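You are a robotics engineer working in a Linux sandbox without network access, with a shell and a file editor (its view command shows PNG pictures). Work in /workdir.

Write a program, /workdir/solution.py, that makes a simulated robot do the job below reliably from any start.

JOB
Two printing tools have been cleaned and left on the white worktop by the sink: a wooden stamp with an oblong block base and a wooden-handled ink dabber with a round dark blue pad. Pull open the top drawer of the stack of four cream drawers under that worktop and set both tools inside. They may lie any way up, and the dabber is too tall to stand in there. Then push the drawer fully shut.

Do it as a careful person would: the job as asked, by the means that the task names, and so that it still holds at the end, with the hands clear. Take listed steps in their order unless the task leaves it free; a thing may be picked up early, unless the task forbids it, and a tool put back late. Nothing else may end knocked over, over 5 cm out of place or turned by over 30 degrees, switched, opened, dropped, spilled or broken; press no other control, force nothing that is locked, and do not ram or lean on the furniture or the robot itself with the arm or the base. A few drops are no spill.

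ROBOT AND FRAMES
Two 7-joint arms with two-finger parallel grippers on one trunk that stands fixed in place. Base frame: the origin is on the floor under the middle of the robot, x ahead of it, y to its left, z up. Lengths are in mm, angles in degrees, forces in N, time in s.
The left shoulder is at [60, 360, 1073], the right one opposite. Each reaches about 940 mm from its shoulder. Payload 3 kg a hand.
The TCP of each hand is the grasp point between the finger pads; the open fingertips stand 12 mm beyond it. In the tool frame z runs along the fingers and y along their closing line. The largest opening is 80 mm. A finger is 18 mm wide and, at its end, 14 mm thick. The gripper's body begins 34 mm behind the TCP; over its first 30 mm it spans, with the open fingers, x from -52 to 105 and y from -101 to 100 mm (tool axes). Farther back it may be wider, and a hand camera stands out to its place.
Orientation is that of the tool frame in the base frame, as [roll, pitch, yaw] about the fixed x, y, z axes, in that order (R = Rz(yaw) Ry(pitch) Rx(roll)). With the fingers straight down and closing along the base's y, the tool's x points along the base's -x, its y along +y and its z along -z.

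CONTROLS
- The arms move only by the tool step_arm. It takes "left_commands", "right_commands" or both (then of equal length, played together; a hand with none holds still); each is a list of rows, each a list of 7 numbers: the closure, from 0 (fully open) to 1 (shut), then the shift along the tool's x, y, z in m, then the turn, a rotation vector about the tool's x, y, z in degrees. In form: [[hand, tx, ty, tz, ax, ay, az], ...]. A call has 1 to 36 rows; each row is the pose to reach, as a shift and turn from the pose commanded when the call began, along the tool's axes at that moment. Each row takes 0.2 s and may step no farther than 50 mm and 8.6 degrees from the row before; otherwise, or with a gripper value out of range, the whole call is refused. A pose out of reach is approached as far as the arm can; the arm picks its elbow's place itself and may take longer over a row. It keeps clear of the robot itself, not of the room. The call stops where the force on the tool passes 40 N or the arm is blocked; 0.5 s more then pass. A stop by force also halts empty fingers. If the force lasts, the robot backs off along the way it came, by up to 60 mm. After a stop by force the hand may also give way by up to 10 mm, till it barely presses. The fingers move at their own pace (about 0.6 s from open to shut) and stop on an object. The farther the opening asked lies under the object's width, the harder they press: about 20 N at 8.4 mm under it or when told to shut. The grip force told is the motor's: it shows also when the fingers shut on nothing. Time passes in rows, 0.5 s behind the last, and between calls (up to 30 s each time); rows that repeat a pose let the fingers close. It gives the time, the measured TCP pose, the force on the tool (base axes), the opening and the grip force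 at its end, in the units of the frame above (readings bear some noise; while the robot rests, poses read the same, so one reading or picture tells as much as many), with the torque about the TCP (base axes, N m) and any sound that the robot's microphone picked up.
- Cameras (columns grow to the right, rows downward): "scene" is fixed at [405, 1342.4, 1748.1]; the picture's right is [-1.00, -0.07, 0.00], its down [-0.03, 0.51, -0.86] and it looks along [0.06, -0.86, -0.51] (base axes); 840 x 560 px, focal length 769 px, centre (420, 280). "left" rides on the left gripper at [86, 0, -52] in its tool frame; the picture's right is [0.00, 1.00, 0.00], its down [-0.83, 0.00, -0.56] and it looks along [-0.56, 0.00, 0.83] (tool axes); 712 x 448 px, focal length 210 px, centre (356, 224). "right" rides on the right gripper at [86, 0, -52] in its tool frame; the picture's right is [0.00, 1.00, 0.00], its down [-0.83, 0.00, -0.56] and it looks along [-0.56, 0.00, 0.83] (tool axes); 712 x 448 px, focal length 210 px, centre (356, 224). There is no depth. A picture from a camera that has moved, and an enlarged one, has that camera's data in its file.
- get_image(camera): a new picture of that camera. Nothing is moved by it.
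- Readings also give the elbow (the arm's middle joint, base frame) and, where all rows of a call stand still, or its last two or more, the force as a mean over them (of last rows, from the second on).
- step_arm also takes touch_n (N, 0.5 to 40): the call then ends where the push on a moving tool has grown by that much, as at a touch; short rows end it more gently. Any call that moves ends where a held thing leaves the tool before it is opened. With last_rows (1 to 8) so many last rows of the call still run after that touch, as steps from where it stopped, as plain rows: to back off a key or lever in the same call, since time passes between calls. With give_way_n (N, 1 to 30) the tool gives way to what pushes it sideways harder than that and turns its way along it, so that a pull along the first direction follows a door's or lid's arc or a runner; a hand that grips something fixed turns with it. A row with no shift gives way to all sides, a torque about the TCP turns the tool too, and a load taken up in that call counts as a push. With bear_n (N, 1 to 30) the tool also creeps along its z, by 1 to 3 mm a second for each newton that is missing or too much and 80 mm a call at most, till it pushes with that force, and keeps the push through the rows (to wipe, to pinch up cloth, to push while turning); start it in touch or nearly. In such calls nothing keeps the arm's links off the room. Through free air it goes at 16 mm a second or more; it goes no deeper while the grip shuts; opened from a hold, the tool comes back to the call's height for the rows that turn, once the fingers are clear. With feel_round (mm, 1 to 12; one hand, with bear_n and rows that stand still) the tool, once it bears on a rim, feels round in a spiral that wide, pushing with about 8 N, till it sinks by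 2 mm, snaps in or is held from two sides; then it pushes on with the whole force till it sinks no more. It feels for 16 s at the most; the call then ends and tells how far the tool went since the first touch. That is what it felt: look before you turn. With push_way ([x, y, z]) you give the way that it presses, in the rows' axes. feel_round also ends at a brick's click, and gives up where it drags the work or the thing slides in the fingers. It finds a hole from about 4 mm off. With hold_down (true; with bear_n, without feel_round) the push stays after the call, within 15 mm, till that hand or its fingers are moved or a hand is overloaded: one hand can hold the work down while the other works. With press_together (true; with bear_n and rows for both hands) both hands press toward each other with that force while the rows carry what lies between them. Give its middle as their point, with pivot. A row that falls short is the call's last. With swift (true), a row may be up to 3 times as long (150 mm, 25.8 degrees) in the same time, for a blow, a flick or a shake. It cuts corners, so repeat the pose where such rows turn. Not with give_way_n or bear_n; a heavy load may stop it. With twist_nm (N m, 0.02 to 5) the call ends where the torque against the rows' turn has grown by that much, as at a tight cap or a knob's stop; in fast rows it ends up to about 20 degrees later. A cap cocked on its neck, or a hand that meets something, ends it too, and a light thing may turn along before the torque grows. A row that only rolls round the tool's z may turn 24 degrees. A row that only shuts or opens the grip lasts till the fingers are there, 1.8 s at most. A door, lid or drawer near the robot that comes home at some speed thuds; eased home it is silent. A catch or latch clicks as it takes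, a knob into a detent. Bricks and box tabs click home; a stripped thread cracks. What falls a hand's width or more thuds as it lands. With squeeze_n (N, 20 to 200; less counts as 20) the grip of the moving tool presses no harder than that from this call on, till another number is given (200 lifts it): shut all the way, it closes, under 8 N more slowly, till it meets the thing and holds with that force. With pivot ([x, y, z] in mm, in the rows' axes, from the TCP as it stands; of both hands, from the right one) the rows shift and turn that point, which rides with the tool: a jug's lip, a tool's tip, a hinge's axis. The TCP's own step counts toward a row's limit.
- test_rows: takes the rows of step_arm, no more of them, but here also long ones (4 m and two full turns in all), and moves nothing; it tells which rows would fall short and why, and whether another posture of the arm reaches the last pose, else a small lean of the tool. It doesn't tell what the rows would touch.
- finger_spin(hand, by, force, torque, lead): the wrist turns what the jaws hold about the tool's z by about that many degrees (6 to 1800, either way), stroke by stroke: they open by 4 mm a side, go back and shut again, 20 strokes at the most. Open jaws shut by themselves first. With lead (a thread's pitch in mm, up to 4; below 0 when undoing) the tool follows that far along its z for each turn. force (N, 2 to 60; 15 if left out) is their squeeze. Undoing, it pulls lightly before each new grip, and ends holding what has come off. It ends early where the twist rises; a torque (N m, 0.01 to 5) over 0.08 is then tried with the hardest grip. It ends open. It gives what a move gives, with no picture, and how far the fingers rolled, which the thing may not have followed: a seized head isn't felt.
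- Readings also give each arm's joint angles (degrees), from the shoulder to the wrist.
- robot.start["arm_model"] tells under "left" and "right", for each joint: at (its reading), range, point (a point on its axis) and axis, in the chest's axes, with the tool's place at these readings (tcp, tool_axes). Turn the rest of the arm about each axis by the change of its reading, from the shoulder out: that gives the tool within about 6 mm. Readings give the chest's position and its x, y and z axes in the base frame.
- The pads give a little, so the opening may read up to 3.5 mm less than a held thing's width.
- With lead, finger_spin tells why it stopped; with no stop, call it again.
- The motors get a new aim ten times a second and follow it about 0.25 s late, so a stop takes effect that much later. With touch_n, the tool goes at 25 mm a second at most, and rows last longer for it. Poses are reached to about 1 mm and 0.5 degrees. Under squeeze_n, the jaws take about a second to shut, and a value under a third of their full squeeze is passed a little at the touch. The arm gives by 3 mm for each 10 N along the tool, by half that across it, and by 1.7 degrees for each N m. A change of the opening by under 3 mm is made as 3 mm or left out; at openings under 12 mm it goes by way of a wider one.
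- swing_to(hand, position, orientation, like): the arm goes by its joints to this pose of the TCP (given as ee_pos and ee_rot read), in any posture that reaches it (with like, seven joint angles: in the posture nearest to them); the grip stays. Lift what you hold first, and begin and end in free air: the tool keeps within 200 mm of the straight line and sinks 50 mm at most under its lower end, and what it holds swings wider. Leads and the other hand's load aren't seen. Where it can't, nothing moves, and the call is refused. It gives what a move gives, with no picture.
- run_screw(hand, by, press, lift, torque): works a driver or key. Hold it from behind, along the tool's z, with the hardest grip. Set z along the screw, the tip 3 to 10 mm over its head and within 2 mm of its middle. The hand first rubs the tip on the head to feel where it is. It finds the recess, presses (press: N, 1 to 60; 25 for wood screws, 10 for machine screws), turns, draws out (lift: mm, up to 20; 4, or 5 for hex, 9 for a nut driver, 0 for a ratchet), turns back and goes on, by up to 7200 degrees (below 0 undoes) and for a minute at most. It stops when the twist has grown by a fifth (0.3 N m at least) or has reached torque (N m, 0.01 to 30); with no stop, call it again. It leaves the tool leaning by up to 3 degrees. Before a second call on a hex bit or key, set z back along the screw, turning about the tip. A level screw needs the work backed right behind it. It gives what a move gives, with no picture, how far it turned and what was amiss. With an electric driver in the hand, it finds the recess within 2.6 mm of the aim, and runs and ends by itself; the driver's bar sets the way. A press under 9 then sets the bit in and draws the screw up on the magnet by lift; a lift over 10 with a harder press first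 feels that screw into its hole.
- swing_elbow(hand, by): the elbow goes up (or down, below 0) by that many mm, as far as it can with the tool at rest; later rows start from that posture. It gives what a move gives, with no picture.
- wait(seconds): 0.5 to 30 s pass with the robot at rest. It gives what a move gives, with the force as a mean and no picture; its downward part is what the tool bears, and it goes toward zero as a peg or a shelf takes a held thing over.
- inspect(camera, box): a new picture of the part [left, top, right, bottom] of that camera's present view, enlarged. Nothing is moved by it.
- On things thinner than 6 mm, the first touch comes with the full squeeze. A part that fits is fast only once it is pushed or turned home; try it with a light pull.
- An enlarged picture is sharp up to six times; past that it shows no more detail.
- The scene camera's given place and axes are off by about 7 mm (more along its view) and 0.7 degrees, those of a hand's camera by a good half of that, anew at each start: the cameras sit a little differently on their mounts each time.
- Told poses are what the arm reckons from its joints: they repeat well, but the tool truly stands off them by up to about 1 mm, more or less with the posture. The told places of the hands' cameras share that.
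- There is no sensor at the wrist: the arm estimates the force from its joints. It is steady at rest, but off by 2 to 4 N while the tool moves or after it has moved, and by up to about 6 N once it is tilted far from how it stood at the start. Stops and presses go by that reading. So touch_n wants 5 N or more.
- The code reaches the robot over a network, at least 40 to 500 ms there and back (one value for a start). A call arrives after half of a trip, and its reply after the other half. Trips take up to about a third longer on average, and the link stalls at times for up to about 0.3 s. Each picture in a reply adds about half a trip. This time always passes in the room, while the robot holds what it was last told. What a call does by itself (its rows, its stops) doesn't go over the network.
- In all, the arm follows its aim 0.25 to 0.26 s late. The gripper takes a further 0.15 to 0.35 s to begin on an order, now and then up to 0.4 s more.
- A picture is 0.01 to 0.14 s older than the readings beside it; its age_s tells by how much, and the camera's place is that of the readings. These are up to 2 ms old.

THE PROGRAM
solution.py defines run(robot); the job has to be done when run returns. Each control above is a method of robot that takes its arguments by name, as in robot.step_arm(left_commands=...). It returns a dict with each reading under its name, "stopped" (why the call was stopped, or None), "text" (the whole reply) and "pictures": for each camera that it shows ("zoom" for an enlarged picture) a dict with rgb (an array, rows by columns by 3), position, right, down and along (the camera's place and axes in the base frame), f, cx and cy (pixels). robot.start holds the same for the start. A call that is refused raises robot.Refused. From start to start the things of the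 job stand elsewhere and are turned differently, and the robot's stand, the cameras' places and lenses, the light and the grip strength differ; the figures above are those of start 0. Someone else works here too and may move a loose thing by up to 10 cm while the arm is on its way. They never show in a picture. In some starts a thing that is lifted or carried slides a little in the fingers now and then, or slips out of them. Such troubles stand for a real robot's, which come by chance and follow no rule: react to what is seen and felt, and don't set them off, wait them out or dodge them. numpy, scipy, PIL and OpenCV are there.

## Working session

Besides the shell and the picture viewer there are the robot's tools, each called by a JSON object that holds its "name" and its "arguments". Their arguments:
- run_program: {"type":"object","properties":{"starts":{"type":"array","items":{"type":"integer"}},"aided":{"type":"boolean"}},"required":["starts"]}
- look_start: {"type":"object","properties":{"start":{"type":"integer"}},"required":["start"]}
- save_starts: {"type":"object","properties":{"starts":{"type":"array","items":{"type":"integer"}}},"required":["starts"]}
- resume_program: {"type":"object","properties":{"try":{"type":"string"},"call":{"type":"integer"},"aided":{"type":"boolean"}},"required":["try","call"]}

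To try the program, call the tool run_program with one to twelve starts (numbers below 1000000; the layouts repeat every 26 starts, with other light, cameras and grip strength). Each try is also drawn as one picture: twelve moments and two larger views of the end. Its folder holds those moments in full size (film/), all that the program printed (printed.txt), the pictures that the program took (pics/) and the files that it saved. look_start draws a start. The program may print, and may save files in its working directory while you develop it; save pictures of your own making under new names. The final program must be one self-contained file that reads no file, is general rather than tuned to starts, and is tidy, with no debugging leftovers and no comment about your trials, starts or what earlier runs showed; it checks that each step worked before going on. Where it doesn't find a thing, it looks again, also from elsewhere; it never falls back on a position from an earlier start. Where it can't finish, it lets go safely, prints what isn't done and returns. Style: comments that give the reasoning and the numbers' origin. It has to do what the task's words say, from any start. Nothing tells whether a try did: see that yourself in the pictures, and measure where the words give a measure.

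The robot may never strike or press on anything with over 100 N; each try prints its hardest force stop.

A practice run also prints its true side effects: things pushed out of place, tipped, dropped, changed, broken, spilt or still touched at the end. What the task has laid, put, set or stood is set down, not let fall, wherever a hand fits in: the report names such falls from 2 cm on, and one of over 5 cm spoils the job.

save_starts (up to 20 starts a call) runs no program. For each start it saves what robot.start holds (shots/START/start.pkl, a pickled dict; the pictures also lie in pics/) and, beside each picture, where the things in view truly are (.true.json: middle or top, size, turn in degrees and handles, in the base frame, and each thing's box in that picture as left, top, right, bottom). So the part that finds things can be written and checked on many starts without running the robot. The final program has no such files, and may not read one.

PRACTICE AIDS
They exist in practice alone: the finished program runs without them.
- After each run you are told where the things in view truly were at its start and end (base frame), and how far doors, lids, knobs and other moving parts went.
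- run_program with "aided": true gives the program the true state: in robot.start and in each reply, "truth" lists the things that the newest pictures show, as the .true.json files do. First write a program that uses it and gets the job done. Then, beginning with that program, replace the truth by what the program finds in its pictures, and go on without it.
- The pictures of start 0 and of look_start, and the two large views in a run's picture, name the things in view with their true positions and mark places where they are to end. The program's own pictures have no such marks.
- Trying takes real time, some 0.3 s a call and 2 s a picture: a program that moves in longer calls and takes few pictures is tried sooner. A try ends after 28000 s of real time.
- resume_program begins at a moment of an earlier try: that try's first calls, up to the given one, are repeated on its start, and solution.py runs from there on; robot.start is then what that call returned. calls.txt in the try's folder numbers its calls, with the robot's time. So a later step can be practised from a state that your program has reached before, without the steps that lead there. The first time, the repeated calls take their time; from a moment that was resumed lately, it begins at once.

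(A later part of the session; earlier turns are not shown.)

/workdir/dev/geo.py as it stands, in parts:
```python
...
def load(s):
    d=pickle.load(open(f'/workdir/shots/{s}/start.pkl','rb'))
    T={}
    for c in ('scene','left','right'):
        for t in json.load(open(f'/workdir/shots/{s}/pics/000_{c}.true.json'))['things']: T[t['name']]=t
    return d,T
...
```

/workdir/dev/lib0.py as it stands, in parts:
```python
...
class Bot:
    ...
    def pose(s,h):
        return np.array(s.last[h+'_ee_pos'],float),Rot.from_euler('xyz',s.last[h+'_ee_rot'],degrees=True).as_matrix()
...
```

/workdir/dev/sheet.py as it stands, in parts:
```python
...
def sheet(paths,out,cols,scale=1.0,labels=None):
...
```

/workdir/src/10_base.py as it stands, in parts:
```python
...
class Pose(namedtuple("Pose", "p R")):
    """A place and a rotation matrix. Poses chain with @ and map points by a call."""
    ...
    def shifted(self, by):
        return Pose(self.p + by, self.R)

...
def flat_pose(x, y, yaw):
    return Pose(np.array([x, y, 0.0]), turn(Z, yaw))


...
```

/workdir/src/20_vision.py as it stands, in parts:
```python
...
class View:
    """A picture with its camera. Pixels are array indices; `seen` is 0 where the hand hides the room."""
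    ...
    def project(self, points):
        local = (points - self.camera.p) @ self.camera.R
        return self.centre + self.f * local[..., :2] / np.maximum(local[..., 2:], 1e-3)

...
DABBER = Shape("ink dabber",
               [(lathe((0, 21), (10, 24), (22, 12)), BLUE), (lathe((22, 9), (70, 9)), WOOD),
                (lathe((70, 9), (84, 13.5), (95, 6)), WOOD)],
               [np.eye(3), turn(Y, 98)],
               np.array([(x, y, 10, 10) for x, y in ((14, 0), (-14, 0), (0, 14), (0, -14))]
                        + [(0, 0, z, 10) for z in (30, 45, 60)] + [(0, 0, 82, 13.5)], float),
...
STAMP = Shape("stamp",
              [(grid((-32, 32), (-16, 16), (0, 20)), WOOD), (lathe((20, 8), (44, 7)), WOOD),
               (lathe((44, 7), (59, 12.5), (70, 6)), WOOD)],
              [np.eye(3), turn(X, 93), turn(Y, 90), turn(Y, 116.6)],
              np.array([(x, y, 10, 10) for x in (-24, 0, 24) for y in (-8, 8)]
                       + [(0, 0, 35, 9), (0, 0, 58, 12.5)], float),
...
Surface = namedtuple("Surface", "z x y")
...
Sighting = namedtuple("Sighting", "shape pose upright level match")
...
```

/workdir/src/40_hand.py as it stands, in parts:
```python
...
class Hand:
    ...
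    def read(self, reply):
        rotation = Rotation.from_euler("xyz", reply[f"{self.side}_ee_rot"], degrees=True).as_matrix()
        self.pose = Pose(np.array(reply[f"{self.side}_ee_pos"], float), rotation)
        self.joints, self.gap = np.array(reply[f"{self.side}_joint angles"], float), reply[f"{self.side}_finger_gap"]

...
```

```bash
cd /workdir && cat src/50_job.py
```

```text
# ------------------------------------------------------------------------------------ the job

CRUISE_Z = 1120         # a hand this high, camera and all, passes over the standing tools
WANTED_OPENING = 300    # leaves room to lean the hand while it lays the dabber down
LEAST_OPENING = 230     # below this the hand no longer fits between worktop and drawer front
BAR_GAP = 40            # the fingers' opening round the bar
# Joint angles from which the search for a posture at the bar starts: elbow up, wrist flipped,
# since only then can the fingers point level so far below the shoulder.
BAR_POSTURES = np.array([(45, 45, 5, 115, -135, 70, 70), (25, 50, 35, 115, -135, 90, 60)], float)

# How a hand takes the bar: its place along the bar, its slant to the side and its last pitch.
BarGrip = namedtuple("BarGrip", "hand along slant pitch")


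def best_of(plans):
    """The plan with the highest merit, of (merit, plan) pairs; None if there is none."""
    return max(plans, key=lambda pair: pair[0], default=(0, None))[1]


def raised(pose, z):
    return pose.shifted(max(z - pose.p[2], 0) * Z)


class Job:
    def __init__(self, robot):
        self.robot = robot
        self.hands = [Hand(robot, side) for side in SIDES]
        self.cabinet, self.opening, self.bar_grip, self.gate = None, 0, None, None
        self.tools = {}         # the latest sighting of each tool, by name
        self.drawer_shut = True

    # The room and the ways through it.

    def room(self, hand, opening=None, without=None, other_at=None):
        """The room as a hand meets it: the other arm at home, and both with the tools padded."""
        other = self.hands[hand is self.hands[0]]
        things = [other.arm.balls(other.home if other_at is None else other_at, OPEN) + (0, 0, 0, 10)]
        things += [moved(seen.pose, seen.shape.balls) + (0, 0, 0, 6) for seen in self.tools.values() if seen.shape is not without]
        return Room(self.cabinet, self.opening if opening is None else opening, np.vstack(things))

    def facing(self, x, y, z, tilt, heading=0):
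        return self.cabinet @ Pose(np.array([x, y, z], float), pointing(heading, tilt))

    def choose_homes(self):
        """Park each arm high and near its own shoulder, out of the other's way."""
        for hand in self.hands:
            room = self.room(hand, other_at=self.hands[hand is self.hands[0]].joints)
            ways = [[Pose(np.array([x, hand.sign * y, 1280.0]), pointing(0, 0))] for x in (330, 290) for y in (400, 340, 280)]
            trials = [(hand.trial().line(way, room, OPEN), way) for way in ways]
            way = best_of((trial.merit, way) for trial, way in trials if trial)
            if way is None:
                raise Trouble(f"no free way to park the {hand.side} arm")
            hand.move(way)
            hand.home = hand.joints

    def send_home(self, hand):
        if np.abs(hand.joints - hand.home).max() < 10:
            return
        hand.move([raised(hand.aim, CRUISE_Z)])
        if hand.trial().swing(hand.home, self.room(hand), OPEN):
            hand.swing(hand.home)
        else:
            hand.move([raised(hand.aim, 1200), hand.arm.chain(hand.home)[0]])

    def take_turn(self, hand):
        self.send_home(self.hands[hand is self.hands[0]])

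    # Looking.

    def view_from(self, poses):
        """A picture from the easiest of those poses, by either hand; a hand that is out goes on."""
        trials = [(hand.trial().line([pose], self.room(hand), OPEN), hand, pose) for hand in self.hands for pose in poses]
        plan = best_of((trial.merit - np.linalg.norm(pose.p - hand.pose.p) / 100, (hand, pose)) for trial, hand, pose in trials if trial)
        if plan is None:
            return None
        hand, pose = plan
        self.take_turn(hand)
        hand.move([pose])
        return hand.look()

    def worktop_views(self):
        """Pictures of the worktop from over its front: from the middle, then from each side."""
        for y in (30, -110, 170):
            view = self.view_from([self.facing(x, y, 1170, tilt) for x, tilt in ((100, 5), (100, 20), (40, 15))])
            if view:
                yield view

    def drawer_views(self):
        for y in (0, -90, 90):
            view = self.view_from([self.facing(x, y, CRUISE_Z, tilt) for x, tilt in ((-90, -10), (-110, 0))])
            if view:
                yield view

    def drawer_floor(self):
        return Surface(FLOOR_Z, (BOX_FRONT - self.opening, 60), (-BOX_Y, BOX_Y))

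    def search(self, shapes, views, surface):
        """Look for tools on a surface, from one place after the other. Returns those not seen."""
        for view in views:
            for shape in shapes:
                seen = find_tool(shape, [view], self.cabinet, surface)
                if seen:
                    self.tools[shape.name] = seen
                    shapes = [other for other in shapes if other is not shape]
            if not shapes:
                break
        return shapes

    def find_the_cabinet(self):
        views = [hand.look(self.robot.start["pictures"][hand.side]) for hand in self.hands]
        self.cabinet = find_cabinet(views)
        # Straight up and then back is free wherever the hands start, and widens their view.
        for shift in (80 * Z, -80 * X):
            if self.cabinet is None:
                for hand in self.hands:
                    hand.move([hand.aim.shifted(shift)])
                views += [hand.look() for hand in self.hands]
                self.cabinet = find_cabinet(views)
        if self.cabinet is None:
            raise Trouble("the worktop was not found")
        self.choose_homes()
        # From over the worktop its edge stands against the floor, and the tools are in view.
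        closer = list(itertools.islice(self.worktop_views(), 1))
        self.cabinet = find_cabinet(views + closer * 2) or self.cabinet
        unseen = self.search([DABBER, STAMP], itertools.chain(closer, self.worktop_views()), WORKTOP)
        if len(unseen) == 2:
            raise Trouble("neither tool was found on the worktop")

    # The drawer.

    def bar_pose(self, grip, opening):
        """The hand on the bar, a finger above and one below, its camera to the arm's own side.

        It starts nearly level, under the worktop's edge, and rolls up round the bar on the way
        out, which lifts it over the robot's platform; past 44 degrees it would meet the front."""
        sign = grip.hand.sign
        level = turn(Z, sign * grip.slant) @ np.column_stack([sign * Y, sign * Z, X])
        pitch = np.clip(10 + opening / 5, 10, grip.pitch)
        return self.cabinet @ Pose(np.array([-opening, sign * grip.along, BAR_Z]), turn(Y, pitch) @ level)

    def way_off_bar(self, grip, opening):
        """From the bar back, up past the drawer's front and to the gate, where the arm may swing."""
        clear = self.bar_pose(grip, opening).backed(55)
        return [clear, raised(clear, 1010), self.bar_pose(grip, 140).shifted(290 * Z)]

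    def plan_pull(self):
        """The grip that opens the drawer widest, the joints at its gate and that opening."""
        plans = []
        for hand, along, slant, pitch, posture in itertools.product(self.hands, (-40, 0, 40), (0, -10), (30, 44), BAR_POSTURES):
            grip, shut = BarGrip(hand, along, slant, pitch), self.room(hand, 0)
            joints = hand.arm.solve(self.bar_pose(grip, 0), posture)
            if joints is None:
                continue
            entry = Trial(hand.arm, joints).line(self.way_off_bar(grip, 0), shut, BAR_GAP)
            gate = entry.joints
            if not entry.swing(hand.home, shut, BAR_GAP):
                continue
            pull = Trial(hand.arm, joints)
            for opening in range(20, WANTED_OPENING + 1, 20):
                room = self.room(hand, opening)
                if not pull.line([self.bar_pose(grip, opening)], room, BAR_THICK):
                    break
                if opening >= LEAST_OPENING:
                    leave = copy.copy(pull).line(self.way_off_bar(grip, opening), room, BAR_GAP).swing(hand.home, room, BAR_GAP)
                    if leave and box_clearance(moved(self.cabinet, stuffed(*drawer_boxes(opening)[0], 9)), TRUNK) > 15:
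                        plans.append((opening / 2 + entry.merit + leave.merit - abs(along) / 20, (grip, gate, opening)))
        return best_of(plans)

    def take_bar(self):
        grip, hand = self.bar_grip, self.bar_grip.hand
        for each in self.hands:
            self.send_home(each)
        hand.set_gap(BAR_GAP)
        hand.swing(self.gate)
        hand.move(self.way_off_bar(grip, self.opening)[::-1])
        # The pads are 18 mm long, so a bar that they miss lies at least 12 mm farther in.
        for deeper in (0, 12, 12):
            self.opening -= deeper
            if hand.feel([self.bar_pose(grip, self.opening)], 10):
                break
            hand.set_gap(0)
            if hand.holds:
                return
            hand.set_gap(BAR_GAP)
        raise Trouble("the drawer's bar was not caught")

    def leave_bar(self):
        hand = self.bar_grip.hand
        hand.set_gap(BAR_GAP)
        way = self.way_off_bar(self.bar_grip, self.opening)
        hand.move(way[:1], step=15)
        hand.move(way[1:])
        hand.swing(hand.home)
        hand.set_gap(OPEN)

    def slide_drawer(self, opening, force):
        """Move the held bar toward an opening. True if something stopped it."""
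        hand = self.bar_grip.hand
        way = [self.bar_pose(self.bar_grip, o) for o in np.linspace(self.opening, opening, 7)[1:]]
        try:
            return hand.feel(way, force)
        finally:
            self.opening = -self.cabinet.inverse()(hand.pose.p)[0]

    def open_drawer(self):
        plan = self.plan_pull()
        if plan is None:
            raise Trouble("the drawer cannot come out far enough from where the robot stands")
        self.bar_grip, self.gate, wanted = plan
        hand = self.bar_grip.hand
        try:
            self.take_bar()
            self.shut_at = self.opening
            self.drawer_shut = False
            # The robot keeps its own distance from its platform, so ask how far it will go.
            while wanted > LEAST_OPENING and not hand.reaches([self.bar_pose(self.bar_grip, o) for o in np.linspace(0, wanted, 7)]
                                                              + self.way_off_bar(self.bar_grip, wanted)[:2]):
                wanted -= 10
            # The runners take 5 N; three times that means something is in the way.
            self.slide_drawer(wanted, 15)
            if self.opening < LEAST_OPENING - 5 or not hand.holds:
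                raise Trouble(f"the drawer came out only {self.opening:.0f} mm")
        finally:
            self.leave_bar()

    def shut_drawer(self):
        try:
            self.take_bar()
            # Aim 4 mm past shut: the stop is then felt, and the arm gives that much.
            self.slide_drawer(self.shut_at - 6, 15)
            self.drawer_shut = self.opening < self.shut_at + 2
        finally:
            self.leave_bar()
        if not self.drawer_shut:
            raise Trouble(f"the drawer stopped {self.opening - self.shut_at:.0f} mm short of shut")

    # The tools.

    def grasps(self, hand, seen):
        """Hand poses that take a tool by its handle with the fingers side by side, and their costs."""
        ahead = bearing(self.cabinet.R[:, 0])
        if seen.upright:
            outward = bearing(seen.pose.p - hand.arm.points[1])
            headings, holds = [*(ahead + np.array([0, -15, 15, -30, 30, -55, 55])), outward], seen.shape.holds
        else:
            headings, holds = bearing(seen.pose.R[:, 2]) + np.array([0, 180]), [(58, tilt) for tilt in (0, 15, -15, 30, -30, 45)]
        for heading, (rank, (height, tilt)) in itertools.product(headings, enumerate(holds)):
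            place = seen.pose(height * Z)
            # The fingertips stand 12 mm beyond the grasp point and have to clear the surface.
            place[2] = max(place[2], seen.level + 18)
            yield abs(wrapped(heading - ahead)) / 15 + 2 * rank, Pose(place, pointing(heading, tilt))

    def way_to_grasp(self, grasp):
        """A hover, the place from which to look again, and the grasp."""
        near = grasp.backed(100)
        return [raised(near, CRUISE_Z - 30), near, grasp]

    def plan_grasp(self, seen):
        """The merit, hand and pose of the best grasp of a tool; None if there is none."""
        plans = []
        for hand in self.hands:
            room = self.room(hand, without=seen.shape)
            for cost, grasp in self.grasps(hand, seen):
                trial = hand.trial().line(self.way_to_grasp(grasp) + [grasp.shifted(40 * Z)], room, OPEN)
                if trial:
                    merit = trial.merit - cost - np.linalg.norm(grasp.p - hand.arm.points[1]) / 100
                    plans.append((merit, (merit, hand, grasp)))
        return best_of(plans)

    def follow(self, hand, seen, grasp, limit):
        """Look at a tool again. Returns the new sighting and the grasp shifted along with it."""
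        surface = WORKTOP if seen.level == TOP_Z else self.drawer_floor()
        again = find_tool(seen.shape, [hand.look()], self.cabinet, surface, seen)
        if again is None or again.pose.R[:, 2] @ seen.pose.R[:, 2] < np.cos(np.radians(20)):
            raise Trouble(f"the {seen.shape.name} is no longer as it was seen")
        self.tools[seen.shape.name] = again
        shift = (again.pose(58 * Z) - seen.pose(58 * Z)) * (1, 1, 0)
        if np.linalg.norm(shift) > limit:
            raise Trouble(f"the {seen.shape.name} is {np.linalg.norm(shift):.0f} mm from where it was seen")
        return again, grasp.shifted(shift)

    def pick(self, hand, seen, grasp):
        """Take a tool, looking again on the way in, as someone may have moved it. Returns its pose in the hand."""
        hand.move(self.way_to_grasp(grasp)[:2])
        seen, grasp = self.follow(hand, seen, grasp, 20)
        hand.move([grasp.backed(60), grasp], step=15)
        seen, grasp = self.follow(hand, seen, grasp, 15)
        hand.move([grasp], step=5)
        hand.set_gap(0)
        if not hand.holds:
            raise Trouble(f"the fingers missed the {seen.shape.name}")
        held = hand.pose.inverse() @ seen.pose
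        return held.shifted(-held(58 * Z)[1] * Y)

    def settings(self, shape, held, tilt, lay, surface):
        """Groups of poses for setting a held tool down: their cost, the first touch and the release."""
        points = held(corners(shape))
        if surface is WORKTOP:
            xs, ys = (100, 150, 200), (-150, -50, 50, 150)
        else:
            xs, ys = range(-30, int(surface.x[0]) + 30, -15), (-85, 85)
        turns = [(0, lean) for lean in (-35, -25, -15, -5)] if lay else [(h, tilt) for h in (0, -30, 30, -60, 60, -90, 90, 180)]
        for (heading, lean), y in itertools.product(turns, ys):
            height = -(points @ pointing(0, lean)[2]).min()
            touches = [self.facing(x, y, surface.z + height, lean, heading) for x in xs]
            if lay:
                # Pressed down from there, the dabber turns in the fingers about its pad's rim, so
                # the hand keeps its distance from that rim; 19 mm up, the handle is as good as lying.
                rim = np.hypot(np.linalg.norm(held.p) - 5, 23)
                ahead = np.sqrt(rim ** 2 - 19 ** 2) - np.sqrt(max(rim ** 2 - height ** 2, 0))
                yield lean / 2, [(touch, touch.shifted(self.cabinet.R @ (ahead, 0, 19 - height))) for touch in touches]
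            else:
                yield abs(heading) / 30, [(touch, touch.shifted(-2 * Z)) for touch in touches]

    def plan_setting(self, hand, shape, held, lay, surface):
        """The way to just over a free place on a surface, and the pose in which to let go there."""
        room, load = self.room(hand, without=shape), moved(held, shape.balls)
        tilt = np.degrees(np.arctan2(-hand.aim.R[2, 0], -hand.aim.R[2, 2]))

        def clearance(poses):
            return min(room.clearance(moved(poses[1], HAND)), room.clearance(moved(poses[0].shifted(18 * Z), load)), 15)

        plans = []
        for cost, group in self.settings(shape, held, tilt, lay, surface):
            touch, release = max(group, key=clearance)
            near = touch.shifted(18 * Z)
            # Low over the worktop if the other tool allows it, and turned late if the wrist does.
            for lift, late in itertools.product((35, 115), (True, False)):
                up = raised(hand.aim, TOP_Z + lift - (held(corners(shape)) @ hand.aim.R[2]).min())
                over = raised(near, up.p[2])
                way = [up, Pose(over.p, up.R) if late else over, over, near]
                trial = hand.trial().line(way[:1], room, hand.gap).line(way[1:], room, hand.gap, load)
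                if trial and trial.clearance > 2 and trial.slack > 8 * late:
                    plans.append((min(trial.clearance, clearance((touch, release))) + trial.slack / 2 - cost - lift / 20, (way, release)))
                    break
        return best_of(plans)

    def stow(self, hand, seen, grasp):
        """Move a tool into the drawer, or first nearer if the grip that reaches it doesn't suit. Returns the surface."""
        shape, lay = seen.shape, seen.shape is DABBER and seen.upright
        self.take_turn(hand)
        try:
            held = self.pick(hand, seen, grasp)
            surface = self.drawer_floor()
            plan = self.plan_setting(hand, shape, held, lay, surface)
            if plan is None:
                surface = WORKTOP
                plan = self.plan_setting(hand, shape, held, False, surface)
            if plan is None:
                raise Trouble(f"no way was found to set the {shape.name} down")
            way, release = plan
            hand.move(way[:1], step=12)
            hand.move(way[1:], step=20)
            if not hand.holds:
                raise Trouble(f"the {shape.name} slipped out of the fingers")
            hand.feel([release], 8)
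            hand.set_gap(50)
            return surface
        finally:
            if hand.closure == 1:
                hand.set_gap(50)
            hand.move([hand.aim.shifted(50 * Z)], step=15)
            hand.move([raised(hand.aim, CRUISE_Z)])
            hand.set_gap(OPEN)

    def stowed(self, shape):
        seen = self.tools.get(shape.name)
        return seen is not None and seen.level == FLOOR_Z and not (shape is DABBER and seen.upright)

    def stow_tools(self):
        for _ in range(8):
            left = [seen for seen in self.tools.values() if not self.stowed(seen.shape)]
            plans = [(plan[0] + 3 * (seen.shape is STAMP), (plan[1], seen, plan[2])) for seen in left for plan in [self.plan_grasp(seen)] if plan]
            if not plans:
                break
            hand, seen, grasp = best_of(plans)
            try:
                surface = self.stow(hand, seen, grasp)
            except Trouble as trouble:
                print(f"Trying again: {trouble}.")
                surface = WORKTOP
            places = [(self.worktop_views, WORKTOP), (self.drawer_views, self.drawer_floor())][::1 if surface is WORKTOP else -1]
            del self.tools[seen.shape.name]
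            unseen = [seen.shape]
            for views, surface in places:
                unseen = unseen and self.search(unseen, views(), surface)


def run(robot):
    job = Job(robot)
    job.find_the_cabinet()
    job.open_drawer()
    job.stow_tools()
    job.shut_drawer()
```

```bash
cd /workdir && cat dev/tail.py dev/tp2.py dev/tv.py dev/geo.py dev/sheet.py; ls runs | tail -20; ls shots | wc -l
```

```text
# ---- development instrumentation
import time as _time, pickle as _pickle, traceback as _tb
np.set_printoptions(precision=1, suppress=True, linewidth=200)
class _Spy:
    def __init__(s, r): s.r = r; s.start = r.start; s.Refused = r.Refused; s.n = 0; s.truth = {}; s.note(r.start)
    def note(s, rep):
        for t in rep.get('truth', []) or []: s.truth[t['name']] = t
    def __getattr__(s, name):
        f = getattr(s.r, name)
        def g(**kw):
            rep = f(**kw); s.n += 1; s.note(rep)
            h = kw.get('hand') or kw.get('camera') or ('left' if 'left_commands' in kw else 'right')
            notes = [l for l in rep['text'].split('\n') if l.strip() and not l.startswith(('left_', 'right_', 'time_s', 'chest', 'stops so far')) and 'joints allow' not in l]
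            if f'{h}_ee_pos' in rep and name != 'get_image':
                p = np.array(rep[f'{h}_ee_pos']); c = _JOB.cabinet.inverse()(p) if _JOB and _JOB.cabinet else p
                try: hd = [x for x in _JOB.hands if x.side == h][0]; cl = round(_JOB.room(hd).clearance(hd.arm.balls(np.array(rep[h+"_joint angles"]), 40)[:11]))
                except Exception: cl = None
                if cl is not None and cl < 25: notes.append(f'ARMCLEAR {cl}')
                print(f'  #{s.n} {rep["time_s"]} {name} {h[0]} c{c} F{rep[h+"_force"]} gap {rep[h+"_finger_gap"]} q{[int(x) for x in rep[h+"_joint angles"]]}', {k: v for k, v in kw.items() if k == "touch_n"} or '', *notes)
            else: print(f'  #{s.n} {name} {h}', *(notes if name != 'get_image' else []))
            return rep
        return g
_JOB = None; _SPY = None
_init = Job.__init__
def _ji(s, robot):
    global _JOB
    _init(s, robot); _JOB = s
Job.__init__ = _ji
def _wrap(cls, name, show=None):
    f = getattr(cls, name)
    def g(s, *a, **k):
        t = _time.time(); r = f(s, *a, **k)
        print(f'> {name} {_time.time()-t:.1f}s', show(s, r) if show else ''); return r
    setattr(cls, name, g)
def _hp(s, P): 
    c = s.cabinet.inverse() @ P
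    return f'{c.p} head {bearing(np.cross(c.R[:,1],Z)):.0f} tilt {np.degrees(np.arctan2(-c.R[2,0],-c.R[2,2])):.0f}'
_wrap(Job, 'plan_pull', lambda s, r: r and (r[0].hand.side, r[0][1:], r[1], r[2]))
_wrap(Job, 'plan_grasp', lambda s, r: r and (round(r[0], 1), r[1].side, _hp(s, r[2])))
_wrap(Job, 'plan_setting', lambda s, r: r and (_hp(s, r[0][0]), _hp(s, r[0][-1]), _hp(s, r[1])))
_ft = find_tool; _k = [0]
def find_tool(shape, views, cabinet, surface, *a):
    r = _ft(shape, views, cabinet, surface, *a); _k[0] += 1
    _pickle.dump(dict(shape=shape.name, views=[dict(rgb=v.rgb.astype(np.uint8), seen=v.seen.astype(np.uint8), p=v.camera.p, R=v.camera.R, f=v.f, centre=v.centre) for v in views], cab=tuple(cabinet), surface=tuple(surface), before=[(tuple(b.pose), b.upright, b.level) for b in a if b], truth=_SPY.truth), open(f'ft{_k[0]:02d}.pkl', 'wb'))
    t = _SPY.truth.get('ink dabber' if shape is DABBER else 'thank you stamp')
    mid = r and r.pose(corners(shape)[:, 2].max() / 2 * Z)
    print(f'> find{_k[0]} {shape.name} z{surface.z}:', r and f'c{cabinet.inverse()(mid)} up {r.upright} m {r.match:.2f}', r and t and f'err {mid - t["centre"]} tilt {t["tilt"]}' or '')
    return r
_fc = find_cabinet
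def find_cabinet(views):
    r = _fc(views); t = _SPY.truth.get('top sink unit drawer')
    print('> cabinet', r and (r.p, round(bearing(r.R[:, 0]), 2)), r and t and f'true bar at {r.inverse()(t["handles"][0])}'); return r
_run = run
def run(robot):
    global _SPY
    _SPY = _Spy(robot)
    try: _run(_SPY)
    except Exception: print(_tb.format_exc())
import sys,time,glob; sys.path.insert(0,'dev')
import geo
exec(''.join(open(f).read() for f in sorted(glob.glob('src/*.py'))))
np.set_printoptions(precision=0,suppress=True,linewidth=200)
class Fake: pass
def hp(s, P): 
    c = s.cabinet.inverse() @ P
    return f'{c.p} h{bearing(np.cross(c.R[:,1],Z)):.0f} t{np.degrees(np.arctan2(-c.R[2,0],-c.R[2,2])):.0f}'
def fmove(self,way,step=0):
    for p in between(self.aim,way,25,10):
        q=self.arm.solve(p,self.joints); assert q is not None; self.joints=q
    self.aim=self.pose=way[-1]
Hand.move=fmove
def fswing(self,q): self.joints=q;self.aim=self.pose=self.arm.chain(q)[0]
Hand.swing=fswing
def setup(s):
    d,T=geo.load(s);o,u,vv=geo.cab(T);r=Fake();r.start=d;j=Job(r);j.cabinet=flat_pose(o[0],o[1],bearing(u))
    for sh,n in ((DABBER,'ink dabber'),(STAMP,'thank you stamp')):
        j.tools[sh.name]=Sighting(sh,flat_pose(*T[n]['centre'][:2],T[n]['yaw']).shifted(910*Z),True,910,1)
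    return j
if __name__=='__main__':
  for s in map(int,sys.argv[1:]):
    j=setup(s);t=time.time()
    j.choose_homes();print(s,'homes',[h.aim.p for h in j.hands],end=' ')
    p=j.plan_pull();print(p and (p[0].hand.side,p[0][1:],p[1],p[2]),f'{time.time()-t:.1f}s')
    j.opening=p[2] if p else 280
    left=dict(j.tools)
    while left:
        t=time.time()
        plans=[(pl[0]+3*(se.shape is STAMP),(pl[1],se,pl[2],pl[0])) for se in left.values() for pl in [j.plan_grasp(se)] if pl]
        if not plans: print('    NO GRASP');break
        hand,se,g,m=best_of(plans);hand.move(j.way_to_grasp(g));held=g.inverse()@se.pose
        hand.gap=22;pl=j.plan_setting(hand,se.shape,held,se.shape is DABBER,j.drawer_floor())
        print('    ',se.shape.name,hand.side,round(m),hp(j,g),'->',pl and (round(pl[0][0].p[2]-g.p[2]),hp(j,pl[0][-1]),hp(j,pl[1])),f'{time.time()-t:.1f}s',flush=True)
        del left[se.shape.name]
        if pl: j.tools[se.shape.name]=Sighting(se.shape,pl[1]@held,True,768,1)
        hand.swing(hand.home)
import sys,time; sys.path.insert(0,'dev')
import geo
exec(open('src/10_base.py').read()+open('src/20_vision.py').read())
np.set_printoptions(precision=1,suppress=True,linewidth=200)
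def startviews(d):
    V=[]
    for h in SIDES:
        tool=Pose(np.array(d[h+'_ee_pos']),Rotation.from_euler('xyz',d[h+'_ee_rot'],degrees=True).as_matrix())
        m=find_mount(d['pictures'][h],tool); assert m is not None
        v=View(d['pictures'][h],tool(m));v.hide_hand(tool,80);V.append(v)
    return V
if __name__=='__main__':
  E=[]
  for s in map(int,sys.argv[1:]):
    d,T=geo.load(s);o,u,v=geo.cab(T);t=time.time()
    V=startviews(d);t1=time.time();C=find_cabinet(V);t2=time.time()
    if C is None: print(s,'NO CABINET');continue
    tr=flat_pose(o[0],o[1],bearing(u));e=tr.inverse()@C
    out=f'{s} cab {e.p[:2]} {bearing(e.R[:,0]):.2f} sc {[round(float(outline_scores(V,x,C.p[:2],bearing(C.R[:,0]),6))) for x in (FRONT_EDGE,END_EDGE,BASIN_EDGES)]}'
    E.append([*e.p[:2],bearing(e.R[:,0])])
    for sh,n in ((DABBER,'ink dabber'),(STAMP,'thank you stamp')):
        f=find_tool(sh,V,C,WORKTOP)
        out+=f' | {sh.name} '+('NONE' if f is None else f'{f.pose.p[:2]-T[n]["centre"][:2]} up {f.upright} m {f.match:.2f}'+(f' yaw {wrapped(2*(bearing(f.pose.R[:,0])-T[n]["yaw"]))/2:.0f}' if sh is STAMP else ''))
    print(out,f't {t1-t:.1f} {t2-t1:.1f} {time.time()-t2:.1f}',flush=True)
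  print(np.round(np.mean(E,0),2).tolist(),np.round(np.std(E,0),2).tolist())
import pickle,json,numpy as np,cv2
def load(s):
    d=pickle.load(open(f'/workdir/shots/{s}/start.pkl','rb'))
    T={}
    for c in ('scene','left','right'):
        for t in json.load(open(f'/workdir/shots/{s}/pics/000_{c}.true.json'))['things']: T[t['name']]=t
    return d,T
def cab(T):
    t=T['top sink unit drawer'];u=-np.array(t['axis'],float);u/=np.linalg.norm(u)
    v=np.cross([0,0,1],u);o=np.array(t['handles'][0],float);o[2]=0
    return o,u,v
def proj(p,P):
    d=np.asarray(P,float)-p['position'];z=d@p['along']
    z=np.where(z>1,z,np.nan)
    return np.stack([p['cx']+p['f']*(d@p['right'])/z,p['cy']+p['f']*(d@p['down'])/z],-1)
def rect(p,o,a,b,ar,br,res,grid=50):
    A=np.arange(ar[0],ar[1],res*np.sign(ar[1]-ar[0]));B=np.arange(br[0],br[1],res*np.sign(br[1]-br[0]))
    P=o+A[None,:,None]*a+B[:,None,None]*b
    q=np.nan_to_num(proj(p,P),nan=-10).astype(np.float32)-0.5
    im=cv2.remap(np.ascontiguousarray(p['rgb'][...,::-1]),q[...,0],q[...,1],cv2.INTER_CUBIC)
    if grid:
        ov=im.copy()
        for g in range(-2000,2000,grid):
            if min(ar)<=g<=max(ar):
                i=int(abs(g-ar[0])/res);cv2.line(ov,(i,0),(i,im.shape[0]),(0,255,0),1)
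                if g%(2*grid)==0: cv2.putText(im,str(g),(i+1,12),0,0.4,(255,0,0),1);cv2.putText(ov,str(g),(i+1,12),0,0.4,(255,0,0),1)
            if min(br)<=g<=max(br):
                i=int(abs(g-br[0])/res);cv2.line(ov,(0,i),(im.shape[1],i),(0,255,0),1)
                cv2.putText(im,str(g),(1,i-1),0,0.4,(255,0,0),1);cv2.putText(ov,str(g),(1,i-1),0,0.4,(255,0,0),1)
        im=cv2.addWeighted(im,0.8,ov,0.2,0)
    return im
import sys,cv2,numpy as np
def sheet(paths,out,cols,scale=1.0,labels=None):
    ims=[]
    for i,p in enumerate(paths):
        im=cv2.imread(p) if isinstance(p,str) else p
        im=cv2.resize(im,None,fx=scale,fy=scale,interpolation=cv2.INTER_AREA if scale<1 else cv2.INTER_CUBIC)
        if labels: cv2.putText(im,str(labels[i]),(5,20),0,0.7,(0,255,255),2)
        ims.append(im)
    h=max(i.shape[0] for i in ims);w=max(i.shape[1] for i in ims)
    rows=-(-len(ims)//cols)
    S=np.zeros((rows*h,cols*w,3),np.uint8)
    for k,im in enumerate(ims):
        r,c=divmod(k,cols);S[r*h:r*h+im.shape[0],c*w:c*w+im.shape[1]]=im
    cv2.imwrite(out,S)
003_start0
003_start15
004_start15
004_start18
005_start15
005_start18
006_start15
006_start18
007_start15
007_start18
008_start10
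009_start0
010_start0
010_start1
010_start2
010_start3
010_start4
010_start5
40
```

```bash
cd /workdir && cat runs/010_start4/printed.txt | cut -c1-260
```

```text
> cabinet (array([501.1,  74.3,   0. ]), np.float64(-0.15)) true bar at [  1.   -1.3 805. ]
  #1 6.6 step_arm l c[-172.1  325.  1279.5] F[-1.7, -0.5, -0.3] gap 79.9 q[-3, -48, -2, 129, -2, 99, -5] 
  #2 9.9 step_arm r c[-169.7 -415.1 1279.5] F[1.0, -0.1, -0.4] gap 79.9 q[11, -48, -4, 129, -3, 99, 8] 
  #3 13.2 step_arm l c[  39.9   29.6 1169.8] F[-1.8, -0.4, 0.3] gap 79.9 q[0, -12, 27, 120, -1, 57, 28] 
  #4 get_image left
> cabinet (array([500.8,  74.1,   0. ]), np.float64(-0.15)) true bar at [  1.2  -1.1 805. ]
> find1 ink dabber z910: c[  27.4 -212.4  957.5] up True m 0.81 err [-0.3 -0.4  0.5] tilt 0
> find2 stamp z910: c[ 31.3  56.1 945. ] up True m 0.81 err [1.2 1.2 0. ] tilt 0
> plan_pull 10.2s ('right', (0, 0, 44), array([ 11.8, -17.9,  50.5, 137.5, -53. ,  41. ,  11.6]), 300)
  #5 26.6 step_arm l c[  40.1   29.9 1169.5] F[-2.1, -0.2, 0.3] gap 79.9 q[0, -12, 27, 120, -1, 57, 28] 
  #6 28.7 swing_to l c[-172.   324.7 1279.9] F[-2.7, 1.2, -0.2] gap 79.9 q[-3, -48, -2, 129, -2, 99, -5] 
  #7 30.4 step_arm r c[-169.8 -414.4 1279.8] F[0.2, -0.5, -0.9] gap 40.0 q[11, -48, -4, 129, -3, 99, 8] 
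  #8 32.9 swing_to r c[-139.7    0.5 1095.3] F[2.8, 1.0, 2.2] gap 40.0 q[13, -17, 49, 137, -53, 41, 12] 
  #9 36.5 step_arm r c[-55.6  -0.2 813.9] F[4.6, 1.2, 2.9] gap 40.0 q[22, 48, 41, 127, -129, 96, 62] 
  #10 40.1 step_arm r c[ -1.3  -0.7 804.3] F[2.2, 1.7, 3.1] gap 40.0 q[19, 50, 38, 121, -134, 91, 59] {'touch_n': 10}
  #11 42.0 step_arm r c[ -1.2  -0.4 805.4] F[2.7, 1.0, 5.0] gap 11.5 q[19, 50, 38, 121, -134, 91, 59] 
  #12 test_rows right every row is in reach
  #13 50.1 step_arm r c[-136.6   -0.8  807.6] F[9.3, -2.2, 8.1] gap 11.5 q[10, 44, 55, 133, -112, 76, 54] {'touch_n': 15}
  #14 58.0 step_arm r c[-276.2   -1.2  808.2] F[9.5, -5.2, 10.2] gap 11.9 q[16, 45, 64, 139, -100, 81, 61] {'touch_n': 15}
  #15 59.9 step_arm r c[-298.7   -1.4  808.4] F[9.0, -6.8, 12.4] gap 11.9 q[19, 45, 65, 139, -98, 83, 63] {'touch_n': 15}
  #16 62.1 step_arm r c[-298.7   -1.4  808.4] F[3.4, 0.2, 0.1] gap 40.0 q[19, 45, 65, 139, -98, 83, 63] 
  #17 63.8 step_arm r c[-339.6    0.2  843.6] F[2.7, -0.1, 0.0] gap 40.0 q[19, 42, 71, 140, -91, 84, 63] 
  #18 67.2 step_arm r c[-139.8   -0.8 1094.7] F[1.0, 0.2, 0.4] gap 40.0 q[-28, 45, 110, 134, -93, 91, 24]  ARMCLEAR 17
  #19 71.5 swing_to r c[-170.1 -415.  1279.8] F[0.9, 0.6, -0.8] gap 40.0 q[11, -48, -3, 129, -2, 99, 7] 
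  #20 73.2 step_arm r c[-169.8 -414.9 1279.7] F[1.2, 0.7, -0.9] gap 79.9 q[10, -48, -3, 129, -2, 99, 7] 
> plan_grasp 1.2s (np.float64(18.1), 'left', '[  27.4 -212.4  968. ] head 0 tilt 45')
> plan_grasp 2.2s (np.float64(19.6), 'left', '[ 31.3  56.1 964. ] head 0 tilt 15')
  #21 79.5 step_arm l c[   5.4   56.7 1060. ] F[-1.9, 0.6, -1.1] gap 79.9 q[0, -14, 28, 138, 0, 40, 28] 
  #22 get_image left
> find3 stamp z910: c[ 32.8  55.  945. ] up True m 0.82 err [2.7 0.1 0. ] tilt 0
  #23 82.8 step_arm l c[ 32.7  55.6 963.5] F[-0.7, 0.8, 0.3] gap 79.9 q[-4, 0, 30, 139, -15, 27, 39] 
  #24 get_image left
> find4 stamp z910: c[ 34.3  55.4 945. ] up True m 0.83 err [4.2 0.4 0. ] tilt 0
  #25 84.4 step_arm l c[ 34.1  56.3 963.8] F[-1.2, 1.0, 0.4] gap 79.9 q[-4, 0, 30, 139, -15, 27, 38] 
  #26 86.3 step_arm l c[ 34.   56.3 963.6] F[-1.1, 1.1, 0.4] gap 22.3 q[-4, 0, 30, 139, -15, 27, 38] 
> plan_setting 1.0s ('[ 34.3  55.4 998.7] head 0 tilt 15', '[-60.  -85.  839.7] head 0 tilt 15', '[-60.  -85.  819.7] head 0 tilt 15')
  #27 88.5 step_arm l c[ 34.3  55.7 998.5] F[-0.8, 1.6, 1.0] gap 22.0 q[-3, -3, 30, 138, -9, 32, 34] 
  #28 93.4 step_arm l c[-60.2 -84.8 839.5] F[-1.4, 0.8, 0.0] gap 22.0 q[11, 22, 30, 133, -55, 24, 89] 
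  #29 95.1 step_arm l c[-59.8 -84.7 819.9] F[-1.3, 0.9, 1.7] gap 21.6 q[13, 25, 27, 132, -59, 23, 92] {'touch_n': 8}
  #30 96.8 step_arm l c[-59.6 -84.6 818.9] F[-1.3, 0.5, -0.7] gap 49.7 q[13, 25, 27, 132, -59, 23, 92] 
  #31 98.5 step_arm l c[-60.1 -84.2 868.9] F[-2.4, 0.6, 0.5] gap 49.7 q[9, 17, 33, 135, -47, 26, 83] 
  #32 101.0 step_arm l c[ -60.3  -84.8 1119.6] F[-1.8, 0.2, -0.6] gap 49.7 q[5, -13, 39, 126, -2, 53, 46] 
  #33 102.7 step_arm l c[ -60.2  -84.7 1119.4] F[-1.8, 0.3, -0.5] gap 79.6 q[5, -13, 39, 126, -2, 53, 46] 
  #34 104.4 step_arm l c[ -90.     0.4 1119.8] F[-2.3, 1.1, -0.1] gap 79.6 q[6, -15, 27, 124, 12, 78, 28] 
  #35 get_image left
> find5 stamp z768: c[-64.4 -83.9 803. ] up True m 0.77 err [0.2 0.4 1. ] tilt 0
> plan_grasp 0.9s (np.float64(17.7), 'right', '[  27.4 -212.4  968. ] head -30 tilt 45')
  #36 107.0 step_arm l c[ -90.1    0.2 1119.8] F[-2.2, 1.0, -0.1] gap 79.6 q[6, -15, 27, 124, 12, 78, 29] 
  #37 108.9 swing_to l c[-172.1  325.2 1279.3] F[-1.8, -0.3, -1.2] gap 79.6 q[-2, -48, -3, 129, -2, 99, -5] 
  #38 112.4 step_arm r c[ -32.6 -177.6 1039.1] F[3.2, 0.2, 2.2] gap 79.9 q[-26, -33, 67, 146, -22, 33, 88] 
  #39 get_image right
> find6 ink dabber z910: c[ 122.4 -230.6  957.5] up True m 0.81 err [ 9.6 -3.8  0.5] tilt 0
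  #40 114.7 step_arm r c[ -32.4 -177.2 1089.1] F[2.9, 1.4, -0.2] gap 79.9 q[-20, -34, 59, 143, -19, 39, 82] 
  #41 115.8 step_arm r c[ -32.2 -177.5 1120. ] F[3.4, 1.7, 0.9] gap 79.9 q[-17, -35, 55, 141, -18, 42, 79] 
  #42 117.1 step_arm r c[ -32.1 -177.6 1120. ] F[3.3, 1.7, 0.8] gap 79.9 q[-17, -35, 55, 141, -18, 42, 79] 
Trying again: the ink dabber is 97 mm from where it was seen.
  #43 119.5 step_arm r c[  42.6   28.7 1170.6] F[-0.6, -0.9, -0.7] gap 79.9 q[-5, 25, 65, 88, -37, 74, 64] 
  #44 get_image right
> find7 ink dabber z910: c[ 112.2 -226.8  957.5] up True m 0.79 err [-0.6  0.   0.5] tilt 0
> plan_grasp 1.4s (np.float64(18.9), 'right', '[ 112.2 -226.8  968. ] head 0 tilt 45')
  #45 124.3 step_arm r c[  43.  -227.8 1038.6] F[2.1, -0.3, 1.7] gap 79.9 q[-42, -24, 66, 152, -9, -3, 40] 
  #46 get_image right
> find8 ink dabber z910: c[ 117.3 -226.5  957.5] up True m 0.84 err [4.5 0.4 0.5] tilt 0
  #47 127.6 step_arm r c[ 118.5 -227.6  968.5] F[0.6, 0.2, 1.5] gap 79.9 q[-93, -26, 112, 140, -13, -13, 44] 
  #48 get_image right
> find9 ink dabber z910: c[ 118.1 -226.3  957.5] up True m 0.92 err [5.4 0.6 0.5] tilt 0
  #49 129.4 step_arm r c[ 119.3 -227.2  968.5] F[0.8, -0.3, 1.3] gap 79.9 q[-93, -26, 112, 140, -13, -13, 44] 
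  #50 131.5 step_arm r c[ 119.3 -227.2  968.5] F[0.7, -0.2, 1.3] gap 17.3 q[-93, -26, 112, 140, -13, -13, 44] 
> plan_setting 0.5s ('[ 118.1 -226.3 1003.6] head 0 tilt 45', '[-150.    85.   824.6] head 0 tilt -25', '[-138.6   85.   787. ] head 0 tilt -25')
  #51 133.5 step_arm r c[ 119.8 -227.1 1004.2] F[1.5, -0.2, -1.6] gap 17.3 q[-84, -22, 104, 140, -13, -8, 42] 
  #52 141.0 step_arm r c[-147.    84.4  824.4] F[-0.3, 0.1, -1.0] gap 17.3 q[-90, -44, 140, 101, 50, 69, 25] 
  #53 143.7 step_arm r c[-134.2   85.4  789.3] F[-0.4, 0.3, 4.8] gap 17.3 q[-93, -49, 142, 98, 53, 69, 22] {'touch_n': 8}
  #54 146.0 step_arm r c[-134.3   85.5  789.3] F[-1.8, 0.5, 0.4] gap 50.0 q[-93, -49, 142, 98, 53, 69, 22] 
  #55 147.7 step_arm r c[-135.6   84.5  837. ] F[1.0, -0.8, -1.6] gap 50.0 q[-90, -44, 138, 100, 50, 72, 24] 
  #56 150.4 step_arm r c[-136.    84.9 1120.5] F[-1.5, -0.1, -2.5] gap 50.0 q[-86, -24, 129, 86, 35, 97, 40] 
  #57 152.1 step_arm r c[-136.1   85.  1120.3] F[-1.5, -0.2, -2.6] gap 79.9 q[-86, -24, 129, 86, 35, 97, 40] 
  #58 153.8 step_arm r c[-107.4   -0.3 1120.7] F[1.0, 0.9, 0.9] gap 79.9 q[-64, 4, 118, 113, -4, 68, 56] 
  #59 get_image right
> find10 ink dabber z768: c[-137.8   78.1  786.5] up False m 0.76 err [1.2 1.6 0.5] tilt 98
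  #60 155.4 step_arm r c[-107.7   -0.  1120.7] F[0.9, 0.9, 0.8] gap 79.9 q[-64, 4, 118, 113, -4, 68, 55] 
  #61 159.8 swing_to r c[-169.4 -415.8 1279.4] F[0.6, 1.8, -0.5] gap 79.9 q[10, -48, -3, 129, -2, 99, 8] 
  #62 161.5 step_arm r c[-169.7 -415.5 1279.6] F[0.4, 1.2, -0.1] gap 40.0 q[10, -48, -3, 129, -2, 99, 8] 
  #63 163.9 swing_to r c[-139.6   -0.3 1094.9] F[2.1, 0.1, 2.9] gap 40.0 q[12, -17, 49, 137, -53, 41, 12] 
  #64 167.9 step_arm r c[-338.6    0.2  843. ] F[0.4, 0.4, 2.3] gap 40.0 q[-27, -29, 117, 145, -42, 30, 42]  ARMCLEAR 15
  #65 171.4 step_arm r c[-299.5    0.3  805.1] F[0.2, 0.7, 3.2] gap 40.0 q[-35, -39, 121, 143, -42, 20, 42] {'touch_n': 10} ARMCLEAR -12
  #66 173.4 step_arm r c[-297.8   -0.1  806.5] F[3.2, 0.6, 8.4] gap 11.9 q[-35, -38, 121, 143, -42, 20, 42]  ARMCLEAR -11
  #67 181.3 step_arm r c[-159.8    0.4  806.1] F[-3.7, 1.3, 3.6] gap 11.9 q[-50, -51, 117, 137, -47, 5, 39] {'touch_n': 15} ARMCLEAR -4
  #68 189.3 step_arm r c[-19.7   0.7 804.7] F[-2.8, 0.1, 1.4] gap 11.9 q[-53, -90, 109, 124, -45, 1, 56] {'touch_n': 15} ARMCLEAR -18
  #69 191.4 step_arm r c[ -0.2   0.8 804.6] F[-0.6, 3.3, 1.4] gap 11.5 q[-54, -94, 108, 121, -46, 2, 60] {'touch_n': 15} heard: click stopped in row 6 (right hand): the force on the tool changed by as much as was asked; the commanded pose now lies on the row's
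  #70 193.1 step_arm r c[ -0.    0.6 804.7] F[0.0, 2.4, 1.4] gap 39.6 q[-54, -94, 108, 121, -46, 2, 60]  ARMCLEAR -12
  #71 194.8 step_arm r c[-54.2  -0.1 815.7] F[2.7, 0.3, 1.7] gap 39.6 q[-46, -88, 110, 127, -46, 7, 58]  ARMCLEAR -29
  #72 197.9 step_arm r c[-138.2   -0.3 1095.6] F[2.2, 0.8, 0.9] gap 39.6 q[-4, -28, 64, 139, -37, 33, 1] 
  #73 200.8 swing_to r c[-169.5 -415.1 1279.6] F[0.5, -0.9, -0.8] gap 39.6 q[12, -49, -4, 129, -3, 99, 8] 
  #74 202.7 step_arm r c[-169.5 -415.1 1279.6] F[0.5, -1.1, -0.8] gap 79.6 q[12, -48, -4, 129, -3, 99, 8] 
```

```bash
cd /workdir && cat runs/010_start1/printed.txt | cut -c1-220 | tail -42; cat > dev/tb.py <<'EOF'
import sys,glob,pickle; sys.path.insert(0,'dev')
from sheet import sheet
exec(open('src/10_base.py').read()+open('src/20_vision.py').read())
np.set_printoptions(precision=1,suppress=True,linewidth=200)
def loadft(f):
    d=pickle.load(open(f,'rb'));V=[]
    for v in d['views']:
        w=View(dict(rgb=v['rgb'],right=v['R'][:,0],down=v['R'][:,1],along=v['R'][:,2],position=v['p'],f=v['f'],cx=v['centre'][0]+.5,cy=v['centre'][1]+.5));w.seen=v['seen'].astype(np.float32);V.append(w)
    sh=DABBER if d['shape']=='ink dabber' else STAMP
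    t=d['truth'].get('ink dabber' if sh is DABBER else 'thank you stamp')
    bef=[Sighting(sh,Pose(*b[0]),b[1],b[2],1) for b in d['before']]
    return sh,V,Pose(*d['cab']),Surface(*d['surface']),(bef[0] if bef else None),t
def outline(view,sh,pose,col,im,k,x0,y0):
    for pts,c in sh.parts:
        px=(view.project(pose(pts))+.5-(x0,y0))*k-.5
        cv2.polylines(im,[cv2.convexHull((px*16).astype(np.int32))],True,col,1,cv2.LINE_AA,4)
if __name__=='__main__':
    ims=[]
    for f in sys.argv[1:]:
        sh,V,C,S,b,t=loadft(f);v=V[0]
        tp=flat_pose(*t['centre'][:2],t['yaw']).shifted(S.z*Z)
        c=v.project(tp(40*Z));R=110;x0,y0=int(c[0]-R*.7),max(int(c[1]-R),0)
        im=cv2.resize(v.rgb[y0:y0+2*R,x0:x0+int(1.4*R),::-1].astype(np.uint8),None,fx=3,fy=3,interpolation=cv2.INTER_CUBIC)
        outline(v,sh,tp,(0,255,0),im,3,x0,y0);ims.append(im)
    sheet(ims,'/tmp/o.png',4)
EOF
python dev/tb.py runs/010_start4/ft0{3,4,8,9}.pkl
```

```text
> cabinet (array([602. ,  69.5,   0. ]), np.float64(0.0)) true bar at [  0.    3.5 805. ]
  #1 6.5 step_arm l c[-272.4  330.5 1280.2] F[0.0, 0.8, -0.6] gap 80.1 q[0, -48, -4, 129, -3, 99, -3] 
  #2 9.5 step_arm r c[-272.  -470.  1279.6] F[-0.7, -0.6, -0.4] gap 80.1 q[9, -49, -9, 129, -7, 99, 2] 
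  #3 13.0 step_arm l c[  39.6   29.8 1169.8] F[0.4, 0.3, 0.5] gap 80.1 q[6, 5, 20, 101, -9, 60, 30] 
  #4 get_image left
> cabinet (array([601. ,  70.4,   0. ]), np.float64(-0.1)) true bar at [  1.    2.6 805. ]
> find1 ink dabber z910: c[  80.7 -161.1  957.5] up True m 0.78 err [ 0.4 -1.9  0.5] tilt 0
> find2 stamp z910: c[245.9  10.1 945. ] up True m 0.78 err [ 2.9 -0.   0. ] tilt 0
> plan_pull 14.1s ('right', (0, 0, 30), array([ 42.3,  -2.8,  13.2, 129.5, -80.9,  45.8,  23.7]), 300)
  #5 28.3 step_arm l c[  40.8   29.4 1169.6] F[-0.1, 0.2, 0.3] gap 80.1 q[6, 5, 20, 101, -9, 60, 30] 
  #6 30.8 swing_to l c[-272.1  328.4 1280.4] F[-0.4, -0.2, 1.4] gap 80.1 q[0, -48, -4, 129, -3, 99, -3] 
  #7 32.4 step_arm r c[-270.2 -471.  1279.7] F[-0.1, 0.3, -1.2] gap 40.0 q[9, -49, -9, 129, -7, 99, 2] 
  #8 33.8 step_arm r c[-270.2 -471.  1279.8] F[0.0, 0.3, -1.0] gap 40.0 q[9, -49, -9, 129, -7, 99, 2] 
  #9 41.6 step_arm r c[-104.8 -110.4  923.6] F[-2.2, -1.8, 0.3] gap 40.0 q[-2, 18, 52, 138, -106, 65, 66] 
  #10 44.6 step_arm r c[-54.2   0.2 813.8] F[-0.6, -3.1, 0.2] gap 40.0 q[20, 49, 34, 117, -135, 84, 58] 
  #11 47.6 step_arm r c[-140.2   -0.3 1094.8] F[-1.9, -2.6, 0.7] gap 40.0 q[4, -4, 50, 129, -79, 43, 23] 
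  #12 50.1 swing_to r c[-270.3 -471.1 1279.8] F[-1.2, -1.0, -0.7] gap 40.0 q[8, -49, -9, 129, -7, 99, 1] 
  #13 51.7 step_arm r c[-270.1 -470.8 1279.9] F[-1.2, -1.1, -0.1] gap 80.1 q[8, -49, -9, 129, -7, 99, 1] 
Traceback (most recent call last):
  File "solution.py", line 1076, in run
    try: _run(_SPY)
         ~~~~^^^^^^
  File "solution.py", line 1015, in run
    job.open_drawer()
    ~~~~~~~~~~~~~~~^^
  File "solution.py", line 835, in open_drawer
    self.take_bar()
    ~~~~~~~~~~~~~^^
  File "solution.py", line 797, in take_bar
    hand.swing(self.gate)
    ~~~~~~~~~~^^^^^^^^^^^
  File "solution.py", line 608, in swing
    reply = self.robot.swing_to(hand=self.side, position=pose.p.tolist(), orientation=orientation.tolist(), like=joints.tolist())
  File "solution.py", line 1030, in g
    rep = f(**kw); s.n += 1; s.note(rep)
Refused: it found no way there; nothing moved
```

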